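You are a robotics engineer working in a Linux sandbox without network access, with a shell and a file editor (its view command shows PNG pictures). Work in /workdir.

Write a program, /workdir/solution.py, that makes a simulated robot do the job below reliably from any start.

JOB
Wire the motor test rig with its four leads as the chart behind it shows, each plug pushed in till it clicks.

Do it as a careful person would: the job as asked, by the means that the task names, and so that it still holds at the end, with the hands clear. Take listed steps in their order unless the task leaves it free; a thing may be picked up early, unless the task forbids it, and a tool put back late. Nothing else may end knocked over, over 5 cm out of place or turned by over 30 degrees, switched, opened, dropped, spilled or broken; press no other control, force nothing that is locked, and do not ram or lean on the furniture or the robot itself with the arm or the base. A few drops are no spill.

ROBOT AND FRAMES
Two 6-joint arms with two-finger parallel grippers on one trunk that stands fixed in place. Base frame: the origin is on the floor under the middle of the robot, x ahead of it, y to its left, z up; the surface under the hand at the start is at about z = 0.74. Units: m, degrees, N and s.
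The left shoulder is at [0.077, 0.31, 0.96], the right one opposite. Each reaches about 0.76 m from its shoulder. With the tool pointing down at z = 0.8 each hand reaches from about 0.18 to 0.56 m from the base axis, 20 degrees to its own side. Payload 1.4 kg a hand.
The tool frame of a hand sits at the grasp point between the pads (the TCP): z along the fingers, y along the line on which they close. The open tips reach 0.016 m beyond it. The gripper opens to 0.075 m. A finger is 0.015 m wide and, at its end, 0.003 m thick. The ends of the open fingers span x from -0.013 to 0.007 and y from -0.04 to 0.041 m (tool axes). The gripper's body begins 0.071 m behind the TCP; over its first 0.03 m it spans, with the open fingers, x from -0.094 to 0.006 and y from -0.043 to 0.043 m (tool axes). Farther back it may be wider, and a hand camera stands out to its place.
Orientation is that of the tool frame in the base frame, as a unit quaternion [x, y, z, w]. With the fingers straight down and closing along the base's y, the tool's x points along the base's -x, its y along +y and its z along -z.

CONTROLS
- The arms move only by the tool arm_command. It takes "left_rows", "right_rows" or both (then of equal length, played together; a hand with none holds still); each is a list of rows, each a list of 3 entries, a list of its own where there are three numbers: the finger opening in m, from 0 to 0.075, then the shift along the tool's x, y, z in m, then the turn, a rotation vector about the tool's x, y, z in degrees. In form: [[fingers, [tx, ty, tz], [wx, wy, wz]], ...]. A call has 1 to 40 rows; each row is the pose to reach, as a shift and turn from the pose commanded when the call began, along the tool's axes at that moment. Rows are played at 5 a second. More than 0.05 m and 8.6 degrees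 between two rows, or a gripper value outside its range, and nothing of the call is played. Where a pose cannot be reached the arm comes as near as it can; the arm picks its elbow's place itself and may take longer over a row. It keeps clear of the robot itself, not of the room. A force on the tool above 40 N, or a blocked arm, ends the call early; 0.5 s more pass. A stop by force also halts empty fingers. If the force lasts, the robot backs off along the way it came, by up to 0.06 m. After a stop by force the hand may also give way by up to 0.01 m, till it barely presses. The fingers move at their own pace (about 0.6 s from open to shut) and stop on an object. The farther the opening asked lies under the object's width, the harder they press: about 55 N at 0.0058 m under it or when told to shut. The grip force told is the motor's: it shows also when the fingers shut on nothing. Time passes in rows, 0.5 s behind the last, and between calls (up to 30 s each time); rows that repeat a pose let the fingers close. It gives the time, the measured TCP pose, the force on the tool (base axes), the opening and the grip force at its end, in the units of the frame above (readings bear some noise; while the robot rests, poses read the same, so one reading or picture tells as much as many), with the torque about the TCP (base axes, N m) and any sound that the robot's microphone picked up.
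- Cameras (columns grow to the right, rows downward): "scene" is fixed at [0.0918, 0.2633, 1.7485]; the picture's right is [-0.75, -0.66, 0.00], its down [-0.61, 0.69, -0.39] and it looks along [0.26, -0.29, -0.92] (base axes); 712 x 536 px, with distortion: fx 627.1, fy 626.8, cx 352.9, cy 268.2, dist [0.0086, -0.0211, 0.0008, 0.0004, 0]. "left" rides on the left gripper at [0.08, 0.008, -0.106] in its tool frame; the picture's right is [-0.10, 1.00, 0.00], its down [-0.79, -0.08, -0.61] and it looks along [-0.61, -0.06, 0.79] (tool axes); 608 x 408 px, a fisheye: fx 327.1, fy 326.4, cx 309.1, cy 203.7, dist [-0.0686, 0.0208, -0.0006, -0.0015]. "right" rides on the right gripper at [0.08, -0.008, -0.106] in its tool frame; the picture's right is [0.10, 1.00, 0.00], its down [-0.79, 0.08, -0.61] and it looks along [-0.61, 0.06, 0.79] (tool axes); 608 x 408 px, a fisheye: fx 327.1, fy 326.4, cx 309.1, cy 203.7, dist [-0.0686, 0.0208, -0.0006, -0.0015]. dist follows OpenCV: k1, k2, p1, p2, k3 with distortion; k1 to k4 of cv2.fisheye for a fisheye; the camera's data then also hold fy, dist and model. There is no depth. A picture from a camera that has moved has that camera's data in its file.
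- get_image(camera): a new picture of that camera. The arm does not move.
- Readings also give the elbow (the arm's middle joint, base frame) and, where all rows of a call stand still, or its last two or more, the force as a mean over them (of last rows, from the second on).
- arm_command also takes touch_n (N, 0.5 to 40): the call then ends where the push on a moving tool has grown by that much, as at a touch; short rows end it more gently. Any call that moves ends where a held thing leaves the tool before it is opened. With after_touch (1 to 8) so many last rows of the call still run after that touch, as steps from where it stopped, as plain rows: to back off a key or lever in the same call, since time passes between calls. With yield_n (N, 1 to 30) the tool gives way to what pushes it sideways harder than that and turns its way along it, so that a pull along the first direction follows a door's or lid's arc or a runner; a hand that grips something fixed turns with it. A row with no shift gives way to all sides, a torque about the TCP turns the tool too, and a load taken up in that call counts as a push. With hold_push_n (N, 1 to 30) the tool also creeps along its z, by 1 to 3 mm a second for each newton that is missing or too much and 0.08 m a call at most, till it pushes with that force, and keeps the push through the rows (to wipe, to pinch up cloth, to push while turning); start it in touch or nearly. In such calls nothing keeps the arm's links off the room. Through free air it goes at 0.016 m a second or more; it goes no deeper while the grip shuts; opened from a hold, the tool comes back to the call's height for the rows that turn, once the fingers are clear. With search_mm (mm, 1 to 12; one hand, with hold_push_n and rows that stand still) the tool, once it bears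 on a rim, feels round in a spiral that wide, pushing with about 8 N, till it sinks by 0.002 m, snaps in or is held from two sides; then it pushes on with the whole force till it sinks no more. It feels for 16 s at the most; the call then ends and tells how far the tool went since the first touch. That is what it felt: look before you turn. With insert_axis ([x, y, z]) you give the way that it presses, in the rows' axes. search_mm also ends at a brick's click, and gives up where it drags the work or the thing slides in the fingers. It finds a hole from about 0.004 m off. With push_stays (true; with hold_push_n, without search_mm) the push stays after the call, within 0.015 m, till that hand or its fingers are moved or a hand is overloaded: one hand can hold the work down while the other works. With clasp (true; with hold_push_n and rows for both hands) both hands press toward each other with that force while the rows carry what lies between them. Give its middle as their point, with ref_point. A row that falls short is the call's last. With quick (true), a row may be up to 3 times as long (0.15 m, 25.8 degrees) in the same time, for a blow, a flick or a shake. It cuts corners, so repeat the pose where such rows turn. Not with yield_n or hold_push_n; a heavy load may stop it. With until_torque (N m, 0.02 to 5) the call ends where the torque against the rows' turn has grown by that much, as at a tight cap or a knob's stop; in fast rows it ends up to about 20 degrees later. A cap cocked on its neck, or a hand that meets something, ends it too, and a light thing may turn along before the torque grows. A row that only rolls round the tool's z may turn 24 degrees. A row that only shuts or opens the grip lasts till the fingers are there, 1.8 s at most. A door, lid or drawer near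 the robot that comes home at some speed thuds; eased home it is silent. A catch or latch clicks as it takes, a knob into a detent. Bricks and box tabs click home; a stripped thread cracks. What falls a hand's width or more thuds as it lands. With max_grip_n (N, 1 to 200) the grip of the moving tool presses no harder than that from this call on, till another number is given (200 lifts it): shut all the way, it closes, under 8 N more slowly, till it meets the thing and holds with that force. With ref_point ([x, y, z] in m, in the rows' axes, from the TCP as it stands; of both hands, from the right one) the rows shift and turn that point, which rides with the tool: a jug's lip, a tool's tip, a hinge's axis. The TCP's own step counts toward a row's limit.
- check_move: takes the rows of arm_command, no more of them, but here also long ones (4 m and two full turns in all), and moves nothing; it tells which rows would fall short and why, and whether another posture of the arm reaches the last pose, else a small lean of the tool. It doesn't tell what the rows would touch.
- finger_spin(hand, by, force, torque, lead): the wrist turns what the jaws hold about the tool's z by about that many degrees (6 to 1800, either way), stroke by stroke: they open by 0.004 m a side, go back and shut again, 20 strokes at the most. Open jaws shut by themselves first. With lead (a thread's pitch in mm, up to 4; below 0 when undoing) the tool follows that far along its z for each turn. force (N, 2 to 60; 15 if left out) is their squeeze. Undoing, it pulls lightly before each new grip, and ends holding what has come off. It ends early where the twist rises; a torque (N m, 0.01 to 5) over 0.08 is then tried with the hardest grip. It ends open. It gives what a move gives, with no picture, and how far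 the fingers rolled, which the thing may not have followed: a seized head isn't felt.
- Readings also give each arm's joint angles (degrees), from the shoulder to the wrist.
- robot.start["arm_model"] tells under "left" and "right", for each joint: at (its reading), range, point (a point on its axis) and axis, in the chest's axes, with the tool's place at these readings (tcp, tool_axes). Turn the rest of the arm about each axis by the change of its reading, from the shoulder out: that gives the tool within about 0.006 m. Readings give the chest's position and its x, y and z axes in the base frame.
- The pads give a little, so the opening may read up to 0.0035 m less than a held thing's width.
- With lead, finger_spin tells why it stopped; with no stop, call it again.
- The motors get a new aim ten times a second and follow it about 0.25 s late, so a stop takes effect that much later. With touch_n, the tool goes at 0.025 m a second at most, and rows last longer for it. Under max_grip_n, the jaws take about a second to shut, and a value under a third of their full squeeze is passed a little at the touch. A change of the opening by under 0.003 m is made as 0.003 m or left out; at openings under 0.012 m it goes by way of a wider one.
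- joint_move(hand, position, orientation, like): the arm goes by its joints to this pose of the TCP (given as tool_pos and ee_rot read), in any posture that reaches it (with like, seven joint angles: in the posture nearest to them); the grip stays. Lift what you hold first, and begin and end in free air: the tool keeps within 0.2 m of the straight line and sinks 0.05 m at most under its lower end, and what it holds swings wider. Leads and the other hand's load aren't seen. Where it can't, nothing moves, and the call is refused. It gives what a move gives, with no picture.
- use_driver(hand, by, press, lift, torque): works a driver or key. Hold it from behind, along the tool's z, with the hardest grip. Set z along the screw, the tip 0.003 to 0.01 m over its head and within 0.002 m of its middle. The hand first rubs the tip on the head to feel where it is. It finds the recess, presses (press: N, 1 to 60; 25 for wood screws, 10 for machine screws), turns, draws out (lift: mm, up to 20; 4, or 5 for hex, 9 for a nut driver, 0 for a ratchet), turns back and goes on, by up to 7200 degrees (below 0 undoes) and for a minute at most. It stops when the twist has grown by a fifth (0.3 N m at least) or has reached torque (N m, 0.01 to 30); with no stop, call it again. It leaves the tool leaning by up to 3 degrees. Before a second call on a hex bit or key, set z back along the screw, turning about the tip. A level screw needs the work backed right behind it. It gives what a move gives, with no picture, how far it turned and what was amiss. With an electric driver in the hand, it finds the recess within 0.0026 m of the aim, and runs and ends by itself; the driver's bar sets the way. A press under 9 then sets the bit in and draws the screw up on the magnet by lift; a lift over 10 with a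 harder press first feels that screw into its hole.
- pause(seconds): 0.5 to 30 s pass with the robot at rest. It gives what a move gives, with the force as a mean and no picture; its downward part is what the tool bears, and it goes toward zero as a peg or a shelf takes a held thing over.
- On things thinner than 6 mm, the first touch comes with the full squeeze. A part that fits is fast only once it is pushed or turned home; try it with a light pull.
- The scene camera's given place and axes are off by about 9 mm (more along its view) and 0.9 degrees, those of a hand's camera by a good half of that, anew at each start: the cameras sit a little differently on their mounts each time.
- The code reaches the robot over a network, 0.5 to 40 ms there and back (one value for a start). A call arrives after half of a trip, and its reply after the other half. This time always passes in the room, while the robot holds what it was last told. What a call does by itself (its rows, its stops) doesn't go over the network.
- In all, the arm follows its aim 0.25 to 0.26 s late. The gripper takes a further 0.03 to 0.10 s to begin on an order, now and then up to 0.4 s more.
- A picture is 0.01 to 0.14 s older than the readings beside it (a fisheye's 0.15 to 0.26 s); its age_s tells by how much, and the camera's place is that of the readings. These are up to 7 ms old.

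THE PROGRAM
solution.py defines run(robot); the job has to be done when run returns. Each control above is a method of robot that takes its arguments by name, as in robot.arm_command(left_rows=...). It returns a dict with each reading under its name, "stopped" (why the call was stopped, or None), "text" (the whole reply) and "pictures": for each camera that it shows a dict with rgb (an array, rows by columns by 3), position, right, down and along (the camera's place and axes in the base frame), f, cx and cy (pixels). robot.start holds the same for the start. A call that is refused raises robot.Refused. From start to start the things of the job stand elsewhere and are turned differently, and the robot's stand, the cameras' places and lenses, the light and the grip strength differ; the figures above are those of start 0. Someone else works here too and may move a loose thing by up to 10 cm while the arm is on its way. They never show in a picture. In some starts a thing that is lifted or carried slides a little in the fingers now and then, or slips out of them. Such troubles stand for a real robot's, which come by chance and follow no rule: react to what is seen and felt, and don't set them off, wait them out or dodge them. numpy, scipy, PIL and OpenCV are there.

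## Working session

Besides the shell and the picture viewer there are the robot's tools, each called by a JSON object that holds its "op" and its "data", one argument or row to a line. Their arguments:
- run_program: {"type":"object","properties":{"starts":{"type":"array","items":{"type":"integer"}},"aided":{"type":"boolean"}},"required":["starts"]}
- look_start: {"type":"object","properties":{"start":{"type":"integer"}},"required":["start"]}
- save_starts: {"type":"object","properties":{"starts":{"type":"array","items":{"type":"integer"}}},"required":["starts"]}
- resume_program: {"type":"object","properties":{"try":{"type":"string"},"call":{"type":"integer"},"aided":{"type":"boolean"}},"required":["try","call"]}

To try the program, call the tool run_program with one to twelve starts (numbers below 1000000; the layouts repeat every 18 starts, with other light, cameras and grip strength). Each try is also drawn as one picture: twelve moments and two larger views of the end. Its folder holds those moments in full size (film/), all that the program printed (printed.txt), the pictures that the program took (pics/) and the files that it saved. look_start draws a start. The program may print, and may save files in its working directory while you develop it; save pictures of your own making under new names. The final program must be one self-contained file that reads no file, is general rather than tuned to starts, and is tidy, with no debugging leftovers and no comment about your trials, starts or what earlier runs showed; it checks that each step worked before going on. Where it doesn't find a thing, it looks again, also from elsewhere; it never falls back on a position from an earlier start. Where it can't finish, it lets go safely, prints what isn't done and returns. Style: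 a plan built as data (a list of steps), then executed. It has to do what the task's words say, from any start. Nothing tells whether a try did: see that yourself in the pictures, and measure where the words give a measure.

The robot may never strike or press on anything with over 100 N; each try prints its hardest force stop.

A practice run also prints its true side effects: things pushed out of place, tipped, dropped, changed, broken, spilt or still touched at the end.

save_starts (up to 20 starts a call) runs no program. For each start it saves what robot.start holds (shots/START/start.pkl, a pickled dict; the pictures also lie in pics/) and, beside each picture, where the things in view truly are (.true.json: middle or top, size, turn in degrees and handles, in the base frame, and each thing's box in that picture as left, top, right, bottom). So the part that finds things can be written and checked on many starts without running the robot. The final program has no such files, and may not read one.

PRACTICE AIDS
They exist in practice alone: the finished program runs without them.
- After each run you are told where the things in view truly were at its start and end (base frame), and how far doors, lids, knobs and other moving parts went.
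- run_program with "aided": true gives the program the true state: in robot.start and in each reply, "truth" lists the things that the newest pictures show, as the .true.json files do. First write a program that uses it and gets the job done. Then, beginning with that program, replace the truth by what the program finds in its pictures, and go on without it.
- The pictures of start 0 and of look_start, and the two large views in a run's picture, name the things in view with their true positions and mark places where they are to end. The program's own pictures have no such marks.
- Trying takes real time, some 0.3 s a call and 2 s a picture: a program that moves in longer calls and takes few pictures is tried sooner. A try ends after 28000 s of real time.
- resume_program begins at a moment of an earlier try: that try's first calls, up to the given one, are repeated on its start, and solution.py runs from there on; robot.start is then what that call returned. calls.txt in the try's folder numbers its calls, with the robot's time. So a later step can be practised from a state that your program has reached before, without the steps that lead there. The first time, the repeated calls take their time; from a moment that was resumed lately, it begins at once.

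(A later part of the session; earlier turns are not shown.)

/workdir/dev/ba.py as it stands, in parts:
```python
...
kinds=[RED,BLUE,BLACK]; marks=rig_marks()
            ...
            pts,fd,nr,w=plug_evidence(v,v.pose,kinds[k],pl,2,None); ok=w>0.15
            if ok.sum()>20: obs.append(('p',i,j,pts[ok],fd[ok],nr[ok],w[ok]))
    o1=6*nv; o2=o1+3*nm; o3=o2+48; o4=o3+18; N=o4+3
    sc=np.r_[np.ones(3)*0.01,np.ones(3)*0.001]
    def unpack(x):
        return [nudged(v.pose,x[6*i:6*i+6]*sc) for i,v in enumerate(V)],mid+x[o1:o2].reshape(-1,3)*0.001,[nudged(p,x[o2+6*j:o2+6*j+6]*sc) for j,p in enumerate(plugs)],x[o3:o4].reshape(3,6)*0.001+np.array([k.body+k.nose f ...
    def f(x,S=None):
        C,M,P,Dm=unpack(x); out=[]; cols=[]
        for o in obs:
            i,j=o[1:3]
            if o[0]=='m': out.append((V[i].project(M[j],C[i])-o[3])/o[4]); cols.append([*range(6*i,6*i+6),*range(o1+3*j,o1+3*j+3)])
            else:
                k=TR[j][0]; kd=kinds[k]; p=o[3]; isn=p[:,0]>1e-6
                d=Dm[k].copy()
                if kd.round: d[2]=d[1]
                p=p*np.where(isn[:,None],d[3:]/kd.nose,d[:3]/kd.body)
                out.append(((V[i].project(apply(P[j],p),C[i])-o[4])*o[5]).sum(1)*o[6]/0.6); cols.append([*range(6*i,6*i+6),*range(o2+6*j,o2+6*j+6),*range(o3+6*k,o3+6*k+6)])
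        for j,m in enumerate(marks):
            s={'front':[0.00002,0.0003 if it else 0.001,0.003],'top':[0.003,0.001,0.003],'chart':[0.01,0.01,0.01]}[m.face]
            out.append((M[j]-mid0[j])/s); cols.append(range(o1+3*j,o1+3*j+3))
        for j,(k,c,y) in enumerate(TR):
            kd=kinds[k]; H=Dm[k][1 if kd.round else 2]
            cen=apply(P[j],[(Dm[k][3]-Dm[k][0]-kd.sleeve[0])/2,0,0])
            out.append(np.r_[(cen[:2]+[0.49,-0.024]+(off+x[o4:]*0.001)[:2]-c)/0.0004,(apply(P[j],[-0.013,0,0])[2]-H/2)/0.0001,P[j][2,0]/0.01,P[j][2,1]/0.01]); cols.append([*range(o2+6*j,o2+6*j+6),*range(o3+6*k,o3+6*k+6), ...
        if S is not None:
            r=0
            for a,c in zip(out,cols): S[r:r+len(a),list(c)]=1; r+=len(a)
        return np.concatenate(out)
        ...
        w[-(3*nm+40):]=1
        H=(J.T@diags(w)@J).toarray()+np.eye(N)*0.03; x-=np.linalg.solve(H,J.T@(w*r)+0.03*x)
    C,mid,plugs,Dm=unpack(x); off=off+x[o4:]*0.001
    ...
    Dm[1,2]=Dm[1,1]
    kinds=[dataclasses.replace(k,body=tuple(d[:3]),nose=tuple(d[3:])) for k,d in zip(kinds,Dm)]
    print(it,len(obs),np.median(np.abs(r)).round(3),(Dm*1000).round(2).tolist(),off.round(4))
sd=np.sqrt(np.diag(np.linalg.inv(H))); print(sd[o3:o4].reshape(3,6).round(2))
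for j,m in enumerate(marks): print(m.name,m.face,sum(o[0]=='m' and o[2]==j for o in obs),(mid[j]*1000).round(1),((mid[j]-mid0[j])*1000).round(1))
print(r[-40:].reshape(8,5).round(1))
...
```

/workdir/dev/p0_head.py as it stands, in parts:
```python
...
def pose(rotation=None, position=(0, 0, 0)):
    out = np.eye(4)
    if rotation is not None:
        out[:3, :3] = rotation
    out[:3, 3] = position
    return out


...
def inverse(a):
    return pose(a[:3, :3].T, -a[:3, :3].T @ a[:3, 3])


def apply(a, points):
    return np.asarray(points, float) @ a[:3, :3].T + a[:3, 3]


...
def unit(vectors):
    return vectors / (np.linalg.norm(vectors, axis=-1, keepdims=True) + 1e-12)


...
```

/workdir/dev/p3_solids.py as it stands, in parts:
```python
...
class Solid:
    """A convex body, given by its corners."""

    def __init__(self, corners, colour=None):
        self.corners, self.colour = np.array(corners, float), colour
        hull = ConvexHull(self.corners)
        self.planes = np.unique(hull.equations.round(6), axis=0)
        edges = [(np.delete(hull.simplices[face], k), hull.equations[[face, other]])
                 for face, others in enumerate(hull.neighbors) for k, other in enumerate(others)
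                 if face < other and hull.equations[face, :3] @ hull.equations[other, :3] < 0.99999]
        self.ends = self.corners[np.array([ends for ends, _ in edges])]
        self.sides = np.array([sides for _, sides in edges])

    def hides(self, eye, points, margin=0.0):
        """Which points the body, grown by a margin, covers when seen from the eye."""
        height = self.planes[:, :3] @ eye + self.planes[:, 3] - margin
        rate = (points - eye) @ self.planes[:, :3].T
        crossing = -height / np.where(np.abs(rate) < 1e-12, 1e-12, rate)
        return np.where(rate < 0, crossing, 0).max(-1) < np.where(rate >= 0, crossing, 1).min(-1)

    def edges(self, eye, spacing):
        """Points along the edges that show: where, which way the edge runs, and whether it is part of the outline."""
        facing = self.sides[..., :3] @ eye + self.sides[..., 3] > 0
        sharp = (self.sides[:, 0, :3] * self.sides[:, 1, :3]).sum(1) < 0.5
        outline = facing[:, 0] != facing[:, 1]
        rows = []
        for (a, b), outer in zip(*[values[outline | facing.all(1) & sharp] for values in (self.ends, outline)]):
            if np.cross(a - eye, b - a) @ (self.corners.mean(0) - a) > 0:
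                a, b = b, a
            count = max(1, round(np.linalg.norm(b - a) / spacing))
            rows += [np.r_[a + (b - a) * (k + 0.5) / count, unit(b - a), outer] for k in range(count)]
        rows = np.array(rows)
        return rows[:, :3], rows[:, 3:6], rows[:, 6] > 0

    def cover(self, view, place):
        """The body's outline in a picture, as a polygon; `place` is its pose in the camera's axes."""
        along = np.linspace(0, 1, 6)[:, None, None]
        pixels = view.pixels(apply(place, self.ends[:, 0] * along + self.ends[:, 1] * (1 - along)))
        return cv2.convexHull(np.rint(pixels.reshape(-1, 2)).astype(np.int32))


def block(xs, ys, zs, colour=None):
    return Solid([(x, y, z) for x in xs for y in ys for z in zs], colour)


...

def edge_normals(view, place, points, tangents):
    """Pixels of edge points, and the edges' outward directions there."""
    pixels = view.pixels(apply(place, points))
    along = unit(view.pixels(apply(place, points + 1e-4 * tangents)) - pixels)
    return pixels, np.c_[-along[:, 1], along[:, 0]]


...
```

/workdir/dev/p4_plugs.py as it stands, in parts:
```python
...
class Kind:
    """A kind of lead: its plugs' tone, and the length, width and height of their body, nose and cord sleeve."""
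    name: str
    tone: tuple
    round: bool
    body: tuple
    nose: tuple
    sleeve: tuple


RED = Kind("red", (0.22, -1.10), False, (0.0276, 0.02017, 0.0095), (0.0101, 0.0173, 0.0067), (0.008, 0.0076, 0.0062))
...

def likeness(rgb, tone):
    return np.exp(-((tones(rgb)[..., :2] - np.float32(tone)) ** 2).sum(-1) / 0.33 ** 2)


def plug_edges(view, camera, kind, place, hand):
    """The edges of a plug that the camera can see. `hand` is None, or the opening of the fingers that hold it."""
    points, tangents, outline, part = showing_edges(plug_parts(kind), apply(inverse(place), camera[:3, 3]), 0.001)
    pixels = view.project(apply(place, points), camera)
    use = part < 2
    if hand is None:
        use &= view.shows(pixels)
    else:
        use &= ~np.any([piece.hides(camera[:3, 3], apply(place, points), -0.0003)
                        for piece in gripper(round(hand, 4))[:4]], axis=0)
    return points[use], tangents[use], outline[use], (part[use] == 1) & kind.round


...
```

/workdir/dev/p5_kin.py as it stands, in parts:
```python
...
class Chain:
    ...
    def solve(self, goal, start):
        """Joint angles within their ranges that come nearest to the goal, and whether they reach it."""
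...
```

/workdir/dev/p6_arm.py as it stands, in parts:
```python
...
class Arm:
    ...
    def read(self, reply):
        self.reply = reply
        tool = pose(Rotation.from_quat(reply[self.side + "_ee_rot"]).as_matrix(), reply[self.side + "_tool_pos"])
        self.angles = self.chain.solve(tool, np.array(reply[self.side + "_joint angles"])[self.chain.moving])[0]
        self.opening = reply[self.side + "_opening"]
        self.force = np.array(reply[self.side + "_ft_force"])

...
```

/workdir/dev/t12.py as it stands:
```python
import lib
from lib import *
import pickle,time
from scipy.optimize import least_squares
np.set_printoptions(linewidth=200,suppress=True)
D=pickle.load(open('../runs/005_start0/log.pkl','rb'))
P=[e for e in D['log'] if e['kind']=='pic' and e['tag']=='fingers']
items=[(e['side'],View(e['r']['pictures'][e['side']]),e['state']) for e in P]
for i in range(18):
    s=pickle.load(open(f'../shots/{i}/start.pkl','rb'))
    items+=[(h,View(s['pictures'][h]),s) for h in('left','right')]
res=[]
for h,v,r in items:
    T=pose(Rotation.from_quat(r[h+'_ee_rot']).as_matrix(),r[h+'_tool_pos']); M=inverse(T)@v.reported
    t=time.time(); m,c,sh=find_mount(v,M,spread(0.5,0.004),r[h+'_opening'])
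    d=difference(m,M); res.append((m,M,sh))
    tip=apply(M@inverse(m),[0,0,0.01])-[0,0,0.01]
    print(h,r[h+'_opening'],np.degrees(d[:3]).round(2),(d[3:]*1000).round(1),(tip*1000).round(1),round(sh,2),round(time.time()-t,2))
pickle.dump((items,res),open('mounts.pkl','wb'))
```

View /workdir/view/a.png

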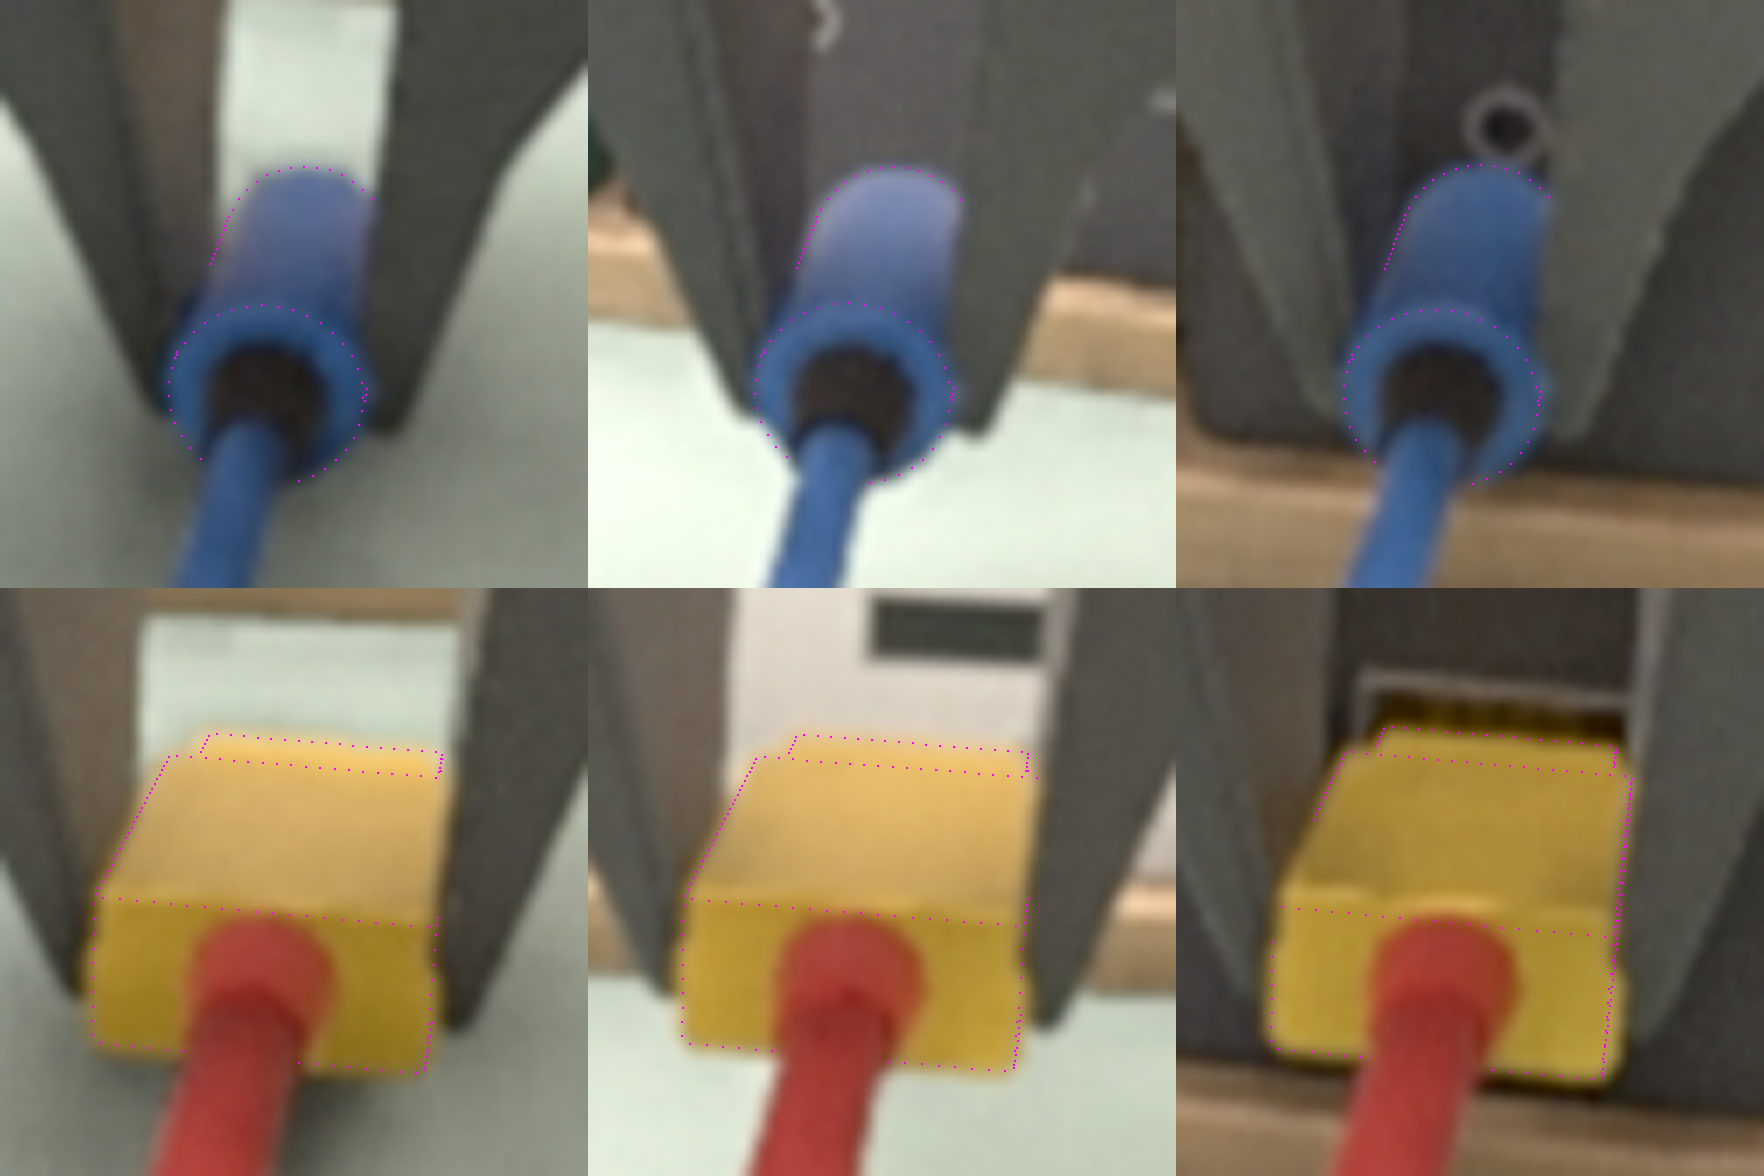

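```bash
cd /workdir/dev; python - <<'E'
s=open('p3_solids.py').read()
s=s.replace('''    """A convex body, given by its corners."""

    def __init__(self, corners, colour=None):
        self.corners, self.colour = np.array(corners, float), colour''','''    """A convex body: the hull of its corners, grown all round by `rounding`."""

    def __init__(self, corners, rounding=0.0):
        self.corners, self.rounding = np.array(corners, float), rounding''')
s=s.replace('self.planes[:, 3] - margin','self.planes[:, 3] - margin - self.rounding')
a=s.index('        rows = []\n        for (a, b), outer'); b=s.index('    def cover(')
s=s[:a]+'''        rows = []
        for index in np.flatnonzero(outline | facing.all(1) & sharp):
            (a, b), ridge = self.ends[index], unit(self.sides[index, :, :3].sum(0))
            if np.cross(a - eye, b - a) @ ridge < 0:
                a, b = b, a
            out = self.rounding * (unit(np.cross(a - eye, b - a)) if outline[index] else ridge)
            count = max(1, round(np.linalg.norm(b - a) / spacing))
            rows += [np.r_[a + out + (b - a) * (k + 0.5) / count, unit(b - a), outline[index]] for k in range(count)]
        rows = np.array(rows)
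        return rows[:, :3], rows[:, 3:6], rows[:, 6] > 0

'''+s[b:]
a=s.index('def block('); b=s.index('def edge_normals')
s=s[:a]+'''def block(xs, ys, zs, rounding=0.0):
    xs, ys, zs = np.array([xs, ys, zs]) + [rounding, -rounding]
    return Solid([(x, y, z) for x in xs for y in ys for z in zs], rounding)


def rod(sections, rounding=0.0):
    """A round body along x, from its core's radius at several places."""
    angles = np.radians(np.arange(0, 360, 15))
    return Solid([(x, r * np.cos(a), r * np.sin(a)) for x, r in sections for a in angles], rounding)


'''+s[b:]
open('p3_solids.py','w').write(s)
s=open('p4_plugs.py').read()
s=s.replace('''    sleeve: tuple

''','''    rounding: tuple

''').replace(", and the length, width and height of their body, nose and cord sleeve.",", the size of their body and nose, and how round the edges of these are.")
a=s.index('RED = '); b=s.index('def likeness')
s=s[:a]+'''RED = Kind("red", (0.22, -1.10), False, (0.028, 0.0206, 0.0105), (0.010, 0.0178, 0.0075), (0.001, 0.0005))
BLUE = Kind("blue", (-0.58, 0.56), True, (0.028, 0.012, 0.012), (0.014, 0.0035, 0.0035), (0.001, 0.0015))
BLACK = Kind("black", (0.68, -0.92), False, (0.028, 0.0206, 0.0105), (0.010, 0.0178, 0.006), (0.001, 0.0005))
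SLEEVE = 0.008


@lru_cache(None)
def plug_parts(kind):
    """Body, nose and the cord's sleeve."""
    (length, width, height), (nose, nose_width, nose_height), (body_round, nose_round) = kind.body, kind.nose, kind.rounding
    sleeve = rod([(-length, 0.004), (-length - SLEEVE, 0.003)])
    if kind.round:
        return [rod([(x, width / 2 - body_round) for x in (body_round - length, -body_round)], body_round),
                rod([(x, nose_width / 2 - nose_round) for x in (0, nose - nose_round)], nose_round), sleeve]
    return [block((-length, 0), (-width / 2, width / 2), (-height / 2, height / 2), body_round),
            block((-0.002, nose), (-nose_width / 2, nose_width / 2), (-nose_height / 2, nose_height / 2), nose_round), sleeve]


'''+s[b:]
s=s.replace('    use = part < 2\n','    use = (part < 2) & outline\n')
open('p4_plugs.py','w').write(s)
s=open('ba.py').read()
s=s.replace('o4=o3+18','o4=o3+24').replace('reshape(3,6)*0.001+np.array([k.body+k.nose for k in kinds])','reshape(3,8)*0.001+np.array([k.body+k.nose+k.rounding for k in kinds])').replace('o3+6*k,o3+6*k+6','o3+8*k,o3+8*k+8').replace('kd.sleeve[0]','SLEEVE').replace('nose=tuple(d[3:]))','nose=tuple(d[3:6]),rounding=tuple(d[6:]))').replace('sd[o3:o4].reshape(3,6)','sd[o3:o4].reshape(3,8)')
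s=s.replace("if ok.sum()>20: obs.append(('p',i,j,pts[ok],fd[ok],nr[ok],w[ok]))","""if ok.sum()>20:
                kd=kinds[k]; p=pts[ok]; _,tg,_,_=plug_edges(v,v.pose,kd,pl,None); out=unit(np.cross(p-apply(inverse(pl),v.pose[:3,3]),tg[ok]))
                isn=(p[:,0]>1e-5)|((np.abs(p[:,1])<kd.nose[1]/2+1e-5)&(np.abs(p[:,2])<kd.nose[2]/2+1e-5)&(p[:,0]>-0.003))
                core=p-out*np.where(isn,kd.rounding[1],kd.rounding[0])[:,None]
                obs.append(('p',i,j,(core,out,isn),fd[ok],nr[ok],w[ok]))""")
s=s.replace("p=o[3]; isn=p[:,0]>1e-6","p,ou,isn=o[3]")
s=s.replace("p=p*np.where(isn[:,None],d[3:]/kd.nose,d[:3]/kd.body)","""cb=np.array([-kd.body[0]/2,0,0]); r0,r1=kd.rounding
                pb=(p-cb)*(d[:3]-2*d[6])/(np.array(kd.body)-2*r0)+[-d[0]/2,0,0]+ou*d[6]
                pn=p*(d[3:6]-d[7]*np.array([1,2,2]))/(np.array(kd.nose)-r1*np.array([1,2,2]))+ou*d[7]
                p=np.where(isn[:,None],pn,pb)""")
s=s.replace("H=(J.T@diags(w)@J).toarray()+np.eye(N)*0.03; x-=np.linalg.solve(H,J.T@(w*r)+0.03*x)","pr=np.full(N,0.03); pr[o3+11:o3+14]=1e4; pr[o3+15]=1e4; H=(J.T@diags(w)@J).toarray()+np.diag(pr); x-=np.linalg.solve(H,J.T@(w*r)+pr*x)")
s=s.replace("for j,m in enumerate(marks): print","for j,m in list(enumerate(marks))[::4]: print")
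open('ba.py','w').write(s)
E
python t12.py | head -2; python ba.py
```

```text
right 0.0749 [ 0.31 -0.22  0.24] [-0.2 -4.   1.2] [ 0.7  5.  -1. ] 0.84 0.07
right 0.0502 [ 0.34 -0.28  0.25] [ 0.3 -4.   0.8] [ 0.3  5.  -0.5] 0.72 0.06
0 932 0.203 [[28.13, 20.4, 10.68, 9.99, 17.59, 7.95, 1.16, 1.22], [27.83, 11.64, 11.64, 14.0, 3.5, 3.5, 0.42, 1.5], [27.89, 20.29, 10.93, 10.0, 17.07, 5.44, 1.45, 0.88]] [-0.0001 -0.0002  0.    ]
1 944 0.217 [[28.15, 20.21, 10.5, 10.0, 17.45, 7.85, 0.9, 1.13], [27.77, 11.58, 11.58, 14.0, 3.5, 3.5, 0.31, 1.5], [27.72, 20.13, 10.69, 10.07, 16.9, 5.56, 1.21, 1.23]] [-0.0001 -0.0002  0.    ]
2 945 0.231 [[28.12, 20.18, 10.44, 10.0, 17.41, 7.79, 0.83, 1.07], [27.77, 11.57, 11.57, 14.0, 3.5, 3.5, 0.3, 1.5], [27.68, 20.07, 10.57, 10.12, 16.95, 5.69, 1.08, 1.48]] [-0.0001 -0.0003  0.    ]
3 945 0.233 [[28.11, 20.18, 10.43, 9.99, 17.4, 7.77, 0.82, 1.05], [27.77, 11.57, 11.57, 14.0, 3.5, 3.5, 0.3, 1.5], [27.68, 20.06, 10.56, 10.11, 16.94, 5.71, 1.06, 1.49]] [-0.0001 -0.0003  0.    ]
[[0.06 0.04 0.07 0.06 0.08 0.13 0.09 0.18]
 [0.1  0.02 5.77 0.01 0.01 0.01 0.13 0.01]
 [0.08 0.08 0.17 0.09 0.13 0.35 0.2  0.4 ]]
OUT front 32 [  0.  209.1  61. ] [0.  0.1 0.4]
IN front 30 [   0.  -205.7   60.8] [ 0.  -0.1  0.2]
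OUT top 7 [  8.7 209.3  83.5] [0.  0.2 0.7]
IN top 5 [   8.8 -205.8   71.1] [ 0.1 -0.2  0.3]
SUPPLY top 8 [ 24.  208.9  83.4] [0.3 0.1 0.6]
THROTTLE top 11 [ 23.6 134.1  71.4] [-0.1  0.   0.6]
IN chart 14 [ 148.5 -111.7  156.5] [ 0.2 -0.1  0.4]
POWER chart 16 [ 138.4 -109.3  134.7] [ 0.3 -0.1  0.3]
SIGNAL chart 23 [ 128.3 -110.8  113.5] [ 0.3 -0.   0.5]
IN chart 30 [ 118.1 -133.9   91.7] [ 0.2 -0.1  0.3]
[[ 0.8 -0.3 -0.2 -0.3  0.2]
 [-0.1  1.5  0.  -0.3 -0.6]
 [-0.5 -0.3  0.2  0.4  0.6]
 [ 1.   0.   0.1  0.4  1.4]
 [-0.   0.6 -0.   0.1  0.1]
 [ 1.3 -1.2 -0.4  0.   0.1]
 [-1.9 -0.6  2.3  0.  -0.6]
 [-0.5  0.2 -2.1  1.3 -0.4]]
```

```bash
cd /workdir; ls; ls dev runs; wc -l dev/*.py; cat solution.py
```

```text
dev
pics
runs
shots
solution.py
start0
view
dev:
__pycache__
ba.pkl
ba.py
boot.pkl
boot.py
boot2.py
cam.py
lib.py
mounts.pkl
old
p0_head.py
p1_rigdata.py
p2_rig.py
p3_solids.py
p4_plugs.py
p5_kin.py
p5_zconsts.py
p6_arm.py
plugs005.pkl
poses004.pkl
poses005.pkl
rect0.py
show.py
t10.py
t11.py
t12.py
t13.py
t14.py
t15.py
t16.py
t17.py
t18.py
t19.py
t2.py
t20.py
t21.py
t3.py
t4.py
t5.py
t6.py
t7.py
t8.py
t9.py
t_rig.py
tri0.py
views005.pkl
xlib.py

runs:
002_start12
003_start0
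004_start0
005_start0
006_start0
007_start0
008_start0
   75 dev/ba.py
   42 dev/boot.py
   31 dev/boot2.py
   29 dev/cam.py
    3 dev/lib.py
  161 dev/p0_head.py
   40 dev/p1_rigdata.py
  130 dev/p2_rig.py
  144 dev/p3_solids.py
   97 dev/p4_plugs.py
   39 dev/p5_kin.py
    5 dev/p5_zconsts.py
  173 dev/p6_arm.py
   15 dev/rect0.py
   14 dev/show.py
   15 dev/t10.py
   22 dev/t11.py
   19 dev/t12.py
   52 dev/t13.py
   12 dev/t14.py
   25 dev/t15.py
   18 dev/t16.py
   23 dev/t17.py
   15 dev/t18.py
   24 dev/t19.py
   20 dev/t2.py
   17 dev/t20.py
   19 dev/t21.py
    9 dev/t3.py
   12 dev/t4.py
   14 dev/t5.py
   21 dev/t6.py
   30 dev/t7.py
   23 dev/t8.py
   15 dev/t9.py
   28 dev/t_rig.py
   15 dev/tri0.py
   77 dev/xlib.py
 1523 total
import sys; sys.path.insert(0,'/workdir/dev')
from xlib import *
def run(robot):
    robot=Logged(robot)
    try: work(robot)
    finally: robot.save()
def work(robot):
    rng=np.random.default_rng(2)
    arms={h:Arm(robot,h) for h in('left','right')}
    arms['left'].follow([hand([-0.2,0.38,0.2],8)])
    for h,sg in(('right',-1),('left',1)):
        A=arms[h]; robot.tag='cal'
        A.grip=0.04; A.follow([hand([-0.16,0.15*sg,0.18],8)],rest=6)
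        v=A.picture(); print(A.find_fingers(v),A.place_view(v))
        A.grip=0.0
        for k in range(36):
            y=sg*(-0.08+0.33*k/35)
            if k%2: g=hand([rng.uniform(-0.06,-0.035),y,rng.uniform(0.05,0.08)],rng.uniform(25,42),rng.uniform(-30,30))
            else: g=hand([rng.uniform(-0.09,-0.04),y,rng.uniform(0.045,0.08)],rng.uniform(0,25),rng.uniform(-40,40))
            if not A.angles_for(g,A.angles)[1]: print('skip',k); continue
            A.follow([g],rest=6); look(A)
        if h=='right':
            A.follow([hand([-0.06,-0.08,0.055],35)],rest=6); robot.tag='fr'
            for d in (1,-1,1):
                ways=d*np.array([1,1,-1,1,1,1.])
                c=A.angles+0.6*A.friction.lead(ways)
                for k in range(26):
                    A.send([c+ways*k*np.array([.03,.07,.07,.06,.06,.06])]*2); robot.note(cmd=A.command,q=A.angles)
                    if k%3==0: look(A)
            A.follow([hand([-0.16,-0.3,0.2],8)])
```

```bash
cd /workdir/dev; cat lib.py p0_head.py p1_rigdata.py p2_rig.py
```

```text
import glob,os
_d=os.path.dirname(os.path.abspath(__file__))
for _f in sorted(glob.glob(_d+'/p[0-9]*.py')): exec(compile(open(_f).read(),_f,'exec'))
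from dataclasses import dataclass, field
from functools import lru_cache

import cv2
import numpy as np
from scipy.spatial import ConvexHull
from scipy.spatial.transform import Rotation


# ---------------------------------------------------------------- poses

def pose(rotation=None, position=(0, 0, 0)):
    out = np.eye(4)
    if rotation is not None:
        out[:3, :3] = rotation
    out[:3, 3] = position
    return out


def turn(axes, degrees):
    return Rotation.from_euler(axes, degrees, degrees=True).as_matrix()


def inverse(a):
    return pose(a[:3, :3].T, -a[:3, :3].T @ a[:3, 3])


def apply(a, points):
    return np.asarray(points, float) @ a[:3, :3].T + a[:3, 3]


def rotation_of(vector):
    return cv2.Rodrigues(np.asarray(vector, float))[0]


def nudged(a, step):
    """The pose turned about its own origin by step[:3] and shifted by step[3:], in outer axes."""
    return pose(rotation_of(step[:3]) @ a[:3, :3], a[:3, 3] + step[3:])


def difference(a, b):
    """The step that nudges b into a."""
    return np.r_[Rotation.from_matrix(a[:3, :3] @ b[:3, :3].T).as_rotvec(), a[:3, 3] - b[:3, 3]]


def spread(degrees, metres):
    """The covariance of a step that is in doubt by so much."""
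    return np.diag(np.r_[np.radians(degrees) * np.ones(3), metres * np.ones(3)] ** 2)


def unit(vectors):
    return vectors / (np.linalg.norm(vectors, axis=-1, keepdims=True) + 1e-12)


# ---------------------------------------------------------------- fitting

def fit(misfit, start, cover, tolerance, rounds=6):
    """Robust Gauss-Newton. `misfit` gives rows of errors; the unknowns lie round zero with covariance `cover`."""
    basis = np.linalg.cholesky(cover)
    values = np.linalg.solve(basis, start)
    for _ in range(rounds):
        errors = misfit(basis @ values)
        weight = 1 / np.sqrt(1 + (errors ** 2).sum(-1, keepdims=True) / tolerance ** 2)
        slopes = np.array([((misfit(basis @ values + 1e-3 * probe) - errors) * weight).ravel() / 1e-3
                           for probe in basis.T])
        normal = slopes @ slopes.T + np.eye(len(values))
        values -= np.linalg.solve(normal, slopes @ (errors * weight).ravel() + values)
    return basis @ values, basis @ np.linalg.inv(normal) @ basis.T


def search(costs, cover, pull, tries=1500, rounds=70):
    """Differential evolution round zero for the step of least cost; `pull` is the cost of one standard deviation."""
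    rng, basis = np.random.default_rng(0), np.linalg.cholesky(cover)

    def total(steps):
        return costs(steps @ basis.T) + pull * (steps ** 2).sum(1)

    steps = 1.2 * rng.normal(size=(tries, len(cover)))
    cost = total(steps)
    best = np.argsort(cost)[:60]
    steps, cost = steps[best], cost[best]
    for _ in range(rounds):
        a, b = rng.integers(len(steps), size=(2, len(steps)))
        leaders = steps[np.argsort(cost)[rng.integers(10, size=len(steps))]]
        trials = steps + 0.5 * (leaders - steps) + 0.7 * (steps[a] - steps[b])
        trial_cost = total(trials)
        better = trial_cost < cost
        steps[better], cost[better] = trials[better], trial_cost[better]
    return basis @ steps[cost.argmin()], cost.min()


# ---------------------------------------------------------------- pictures

class View:
    """One picture. `pose` is the camera's place in the rig frame, once that is known."""

    def __init__(self, picture):
        self.rgb = np.ascontiguousarray(picture["rgb"]).astype(np.float32)
        self.grey = self.rgb.mean(axis=2)
        self.height, self.width = self.grey.shape
        self.fisheye = picture.get("model") == "fisheye"
        self.focal = np.array([picture["f"], picture.get("fy", picture["f"])])
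        self.centre = np.array([picture["cx"], picture["cy"]])
        self.dist = np.array(picture["dist"], float)
        self.reported = pose(np.array([picture["right"], picture["down"], picture["along"]], float).T,
                             picture["position"])
        self.pose = None
        self.free = np.ones(self.grey.shape, bool)
        if self.fisheye:
            v, u = np.mgrid[:self.height, :self.width]
            self.free = np.hypot(u - self.centre[0], v - self.centre[1]) < 1.0 * self.focal[0]

    def pixels(self, local):
        """Pixels of points given in the camera's own axes."""
        k, flat = self.dist, local[..., :2]
        if self.fisheye:
            radius = np.hypot(flat[..., 0], flat[..., 1]) + 1e-12
            angle = np.minimum(np.arctan2(radius, local[..., 2]), 1.5)
            a2 = angle * angle
            scale = angle * (1 + a2 * (k[0] + a2 * (k[1] + a2 * (k[2] + a2 * k[3])))) / radius
        else:
            depth = np.maximum(local[..., 2], 1e-3)
            r2 = np.minimum((flat ** 2).sum(-1) / depth ** 2, 1.0)
            scale = (1 + r2 * (k[0] + r2 * k[1])) / depth
        return flat * scale[..., None] * self.focal + self.centre

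    def project(self, points, camera=None):
        camera = self.pose if camera is None else camera
        return self.pixels((np.asarray(points, float) - camera[:3, 3]) @ camera[:3, :3])

    def rays(self, pixels):
        """Unit directions of pixels in the camera's own axes."""
        matrix = np.array([[self.focal[0], 0, self.centre[0]], [0, self.focal[1], self.centre[1]], [0, 0, 1]])
        undistort = cv2.fisheye.undistortPoints if self.fisheye else cv2.undistortPoints
        flat = undistort(np.asarray(pixels, float).reshape(-1, 1, 2), matrix, self.dist).reshape(-1, 2)
        rays = np.c_[flat, np.ones(len(flat))]
        return rays / np.linalg.norm(rays, axis=1, keepdims=True)

    def on_level(self, pixels, level):
        """Where the pixels' rays meet the level plane at this height."""
        rays = self.rays(pixels) @ self.pose[:3, :3].T
        return self.pose[:3, 3] + rays * ((level - self.pose[2, 3]) / np.minimum(rays[:, 2], -1e-3))[:, None]

    def shows(self, pixels):
        """Which pixels lie in the picture and are not covered by the hand."""
        u, v = np.rint(pixels[..., 0]).astype(int), np.rint(pixels[..., 1]).astype(int)
        inside = (u >= 1) & (u < self.width - 1) & (v >= 1) & (v < self.height - 1)
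        return inside & self.free[np.clip(v, 0, self.height - 1), np.clip(u, 0, self.width - 1)]


def sample(image, pixels):
    """The image's values at a two-dimensional array of pixels."""
    return cv2.remap(image, pixels.astype(np.float32), None, cv2.INTER_LINEAR, borderMode=cv2.BORDER_REPLICATE)


def tones(rgb):
    """Red over green, blue over green and brightness, as logarithms: light and colour cast only shift them."""
    log = np.log(np.asarray(rgb, np.float32) + 12)
    return np.stack([log[..., 0] - log[..., 1], log[..., 2] - log[..., 1], log.mean(axis=-1)], axis=-1)


# ---------------------------------------------------------------- the rig
# Rig frame: x = 0 on the modules' front and growing into them, y = 0 in their middle, z = 0 on the table.

SOCKET_HEIGHT = 0.0407
SOCKETS = {"SUPPLY OUT": 0.209, "THROTTLE OUT": 0.134, "METER IN": 0.075, "METER OUT": 0.025,
           "DRIVER SIGNAL": -0.030, "DRIVER POWER": -0.080, "DRIVER MOTOR": -0.130, "STAND IN": -0.205}

# left end, right end, top, colour of the front, colour of the top
MODULES = [(0.250, 0.168, 0.0828, (93, 92, 94), (165, 158, 160)), (0.163, 0.105, 0.0708, (38, 59, 90), (80, 105, 152)),
           (0.100, 0.000, 0.0708, (31, 69, 66), (66, 120, 120)), (-0.005, -0.155, 0.0708, (37, 36, 35), (80, 78, 77)),
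           (-0.160, -0.250, 0.0708, (148, 144, 133), (222, 210, 200))]
BASE_COLOUR, TABLE_COLOUR, CHART_COLOUR = (105, 86, 60), (127, 135, 120), (208, 194, 181)

CHART_FOOT, CHART_LEAN = np.array([0.1098, 0.0, 0.0743]), 25.2

# The lettering, line by line: face, level on that face, letter height, and each word's middle (y) and width.
LETTERING = [
    ("front", 0.0606, 0.0088, [("OUT", 0.209, 0.026), ("OUT", 0.134, 0.026), ("IN", 0.075, 0.0123),
                               ("OUT", 0.025, 0.026), ("IN", -0.2056, 0.0123)]),
    ("front", 0.0606, 0.0075, [("SIGNAL", -0.0297, 0.040), ("POWER", -0.0798, 0.040), ("MOTOR", -0.1298, 0.040)]),
    ("top", 0.0087, 0.0072, [("OUT", 0.2091, 0.021), ("OUT", 0.1341, 0.021), ("IN", 0.0751, 0.010),
                             ("OUT", 0.0251, 0.021), ("IN", -0.2056, 0.010), ("SIGNAL", -0.0298, 0.037),
                             ("POWER", -0.0798, 0.037), ("MOTOR", -0.1298, 0.037)]),
    ("top", 0.0237, 0.0100, [("SUPPLY", 0.2088, 0.051), ("METER", 0.0501, 0.051), ("DRIVER", -0.0799, 0.051),
                             ("STAND", -0.2052, 0.051)]),
    ("top", 0.0237, 0.0070, [("THROTTLE", 0.1341, 0.051)]),
    ("chart", 0.0904, 0.0153, [("SUPPLY", 0.1246, 0.089), ("OUT", 0.0526, 0.0469), ("METER", -0.0557, 0.0778),
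                               ("IN", -0.1116, 0.0222)]),
    ("chart", 0.0664, 0.0139, [("METER", 0.1338, 0.0705), ("OUT", 0.0721, 0.0425), ("DRIVER", -0.0280, 0.0761),
                               ("POWER", -0.1092, 0.0761)]),
    ("chart", 0.0428, 0.0124, [("THROTTLE", 0.1213, 0.0963), ("OUT", 0.0502, 0.0381), ("DRIVER", -0.0387, 0.0682),
                               ("SIGNAL", -0.1108, 0.0682)]),
    ("chart", 0.0190, 0.0150, [("DRIVER", 0.1277, 0.0825), ("MOTOR", 0.0407, 0.0813), ("STAND", -0.0802, 0.0752),
                               ("IN", -0.1338, 0.0218)]),
]

# The mouths of the flat sockets whose inside is darker than all round it: width and height.
DARK_MOUTHS = {"SUPPLY OUT": (0.0192, 0.0086), "METER IN": (0.0192, 0.0086), "METER OUT": (0.0192, 0.0086),
               "STAND IN": (0.0190, 0.0073)}

LETTER_WIDTHS = {"I": 278, "M": 833, "W": 944, "O": 778, "G": 778, "E": 667, "P": 667, "S": 667, "V": 667,
                 "Y": 667, "L": 611, "T": 611}


@dataclass
class Mark:
    """A flat piece of lettering or a socket's mouth: its look, and where its middle lies on the rig."""
    name: str
    face: str
    middle: np.ndarray
    down: np.ndarray
    texel: float
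    look: np.ndarray


def draw_word(word, width, height, texel):
    """The word in white on black, with a margin, at this size of a texel."""
    cells = np.array([LETTER_WIDTHS.get(letter, 722) for letter in word], float)
    fine = 80 / height
    size = np.array([round(width / texel) + 4, round(height / texel) + 6])
    canvas = np.zeros(np.rint(size[::-1] * texel * fine).astype(int), np.uint8)
    middles = canvas.shape[1] / 2 + (np.cumsum(cells) - cells / 2 - cells.sum() / 2) * width * fine / cells.sum()
    for letter, middle in zip(word, middles):
        glyph = np.zeros((160, 160), np.uint8)
        cv2.putText(glyph, letter, (30, 110), cv2.FONT_HERSHEY_SIMPLEX, 3.1, 255, 16)
        x, y, w, h = cv2.boundingRect(glyph)
        left, top = round(middle - w / 2), (canvas.shape[0] - h) // 2
        canvas[top:top + h, left:left + w] |= glyph[y:y + h, x:x + w]
    return cv2.resize(canvas, tuple(size), interpolation=cv2.INTER_AREA).astype(np.float32)


@lru_cache(None)
def rig_marks():
    marks = []
    chart_up = turn("y", CHART_LEAN)[:, 2]
    for face, level, height, words in LETTERING:
        for word, y, width in words:
            top = next((m[2] for m in MODULES if m[1] < y < m[0]), 0)
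            middle, down = {"front": ([0, y, level], [0, 0, -1]), "top": ([level, y, top], [-1, 0, 0]),
                            "chart": (CHART_FOOT + level * chart_up + [0, y, 0], -chart_up)}[face]
            ink = -1 if face == "chart" or y < MODULES[-1][0] else 1
            texel = height / 12
            marks.append(Mark(word, face, np.array(middle, float), np.array(down, float), texel,
                              ink * draw_word(word, width, height, texel)))
    return marks


@lru_cache(None)
def rig_colours():
    """Points on the rig and around it, with the tones to expect there."""
    points, colours = [], []
    for index, y in enumerate(np.arange(-0.258, 0.259, 0.004)):
        stagger = (index * 0.382) % 1
        for left, right, top, front_colour, top_colour in MODULES:
            if right < y < left:
                points += [(0, y, 0.013 + 0.018 * stagger), (0, y, 0.050), (0.003 + 0.03 * stagger, y, top)]
                colours += [front_colour, front_colour, top_colour]
        points += [(-0.006, y, 0.001 + 0.011 * stagger), (-0.008 - 0.025 * stagger, y, 0)]
        colours += [BASE_COLOUR, TABLE_COLOUR]
        if -0.16 < y < 0.24 and index % 2:
            points.append(CHART_FOOT + [0.003, y, 0.006])
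            colours.append(CHART_COLOUR)
    return np.array(points, np.float32), tones(colours)


def rough_camera(view, guess, cover):
    """Search round the guess for the camera pose that makes the rig's colours fit the picture best."""
    points, expected = rig_colours()
    image = tones(cv2.GaussianBlur(view.rgb, (0, 0), 1.2))
    scale = np.array([0.14, 0.14, 0.45], np.float32)

    def costs(steps):
        axes = (Rotation.from_rotvec(steps[:, :3]).as_matrix() @ guess[:3, :3]).astype(np.float32)
        pixels = view.pixels((points - (guess[:3, 3] + steps[:, 3:])[:, None].astype(np.float32)) @ axes)
        seen = view.shows(pixels)
        misfit = (sample(image, pixels) - expected) / scale
        misfit -= (misfit * seen[..., None]).sum(1, keepdims=True) / np.maximum(seen.sum(1), 1)[:, None, None]
        return np.where(seen, 1 - np.exp(-(misfit ** 2).sum(-1)), 0.5).mean(1)

    return nudged(guess, search(costs, cover, 0.001)[0])


def match_mark(view, camera, mark, reach):
    """Find a mark within `reach` texels of where it should be: its pixel, and that pixel's weights."""
    right = np.array([0.0, -1.0, 0.0])
    ends = view.project(mark.middle + mark.texel * np.array([[0, 0, 0], right, mark.down]), camera)
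    stretch = (ends[1:] - ends[0]).T
    facing = np.cross(mark.down, right) @ (camera[:3, 3] - mark.middle) > 0
    if not facing or not view.shows(ends[0]) or abs(np.linalg.det(stretch)) < 1e-3:
        return None
    texels_per_pixel = np.linalg.norm(np.linalg.inv(stretch), axis=1)
    if texels_per_pixel.max() > 3.2:
        return None
    rows, columns = mark.look.shape
    across = (np.arange(columns + 2 * reach) - (columns - 1) / 2 - reach) * mark.texel
    along = (np.arange(rows + 2 * reach) - (rows - 1) / 2 - reach) * mark.texel
    pixels = view.project(mark.middle + across[None, :, None] * right + along[:, None, None] * mark.down, camera)
    if view.shows(pixels[reach:-reach, reach:-reach]).mean() < 0.85:
        return None
    look = cv2.GaussianBlur(mark.look, (0, 0), 0.9 * texels_per_pixel[0], sigmaY=0.9 * texels_per_pixel[1])
    score = cv2.matchTemplate(sample(view.grey, pixels), look, cv2.TM_CCOEFF_NORMED)
    row, column = np.unravel_index(score.argmax(), score.shape)
    if score[row, column] < 0.68 or not (0 < row < 2 * reach and 0 < column < 2 * reach):
        return None
    shift = np.array([column - reach + peak_offset(score[row, column - 1:column + 2]),
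                      row - reach + peak_offset(score[row - 1:row + 2, column])]) * mark.texel
    return view.project(mark.middle + shift[0] * right + shift[1] * mark.down, camera), float(score[row, column])


def peak_offset(three):
    return 0.5 * (three[0] - three[2]) / min(three[0] - 2 * three[1] + three[2], -1e-6)


def fine_camera(view, guess, cover, camera):
    """Refine `camera` on the rig's lettering. Gives the pose, its covariance and the marks that agree with it."""
    for reach, tolerance in ((20, 10), (8, 4), (4, 2)):
        found = [(mark, match_mark(view, camera, mark, reach)) for mark in rig_marks()]
        found = [(mark, hit[0]) for mark, hit in found if hit]
        if len(found) < 3:
            return guess, cover, []
        points, pixels = np.array([m.middle for m, _ in found]), np.array([p for _, p in found])
        noise = np.array([{"front": 0.2, "top": 0.35, "chart": 0.4}[m.face] for m, _ in found])[:, None]
        step, rest = fit(lambda step: (view.project(points, nudged(guess, step)) - pixels) / noise,
                          difference(camera, guess), cover, tolerance, 10)
        camera = nudged(guess, step)
        errors = np.linalg.norm(view.project(points, camera) - pixels, axis=1)
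        agreed = [pair for pair, error in zip(found, errors) if error < 1.2]
    return camera, rest, agreed
```

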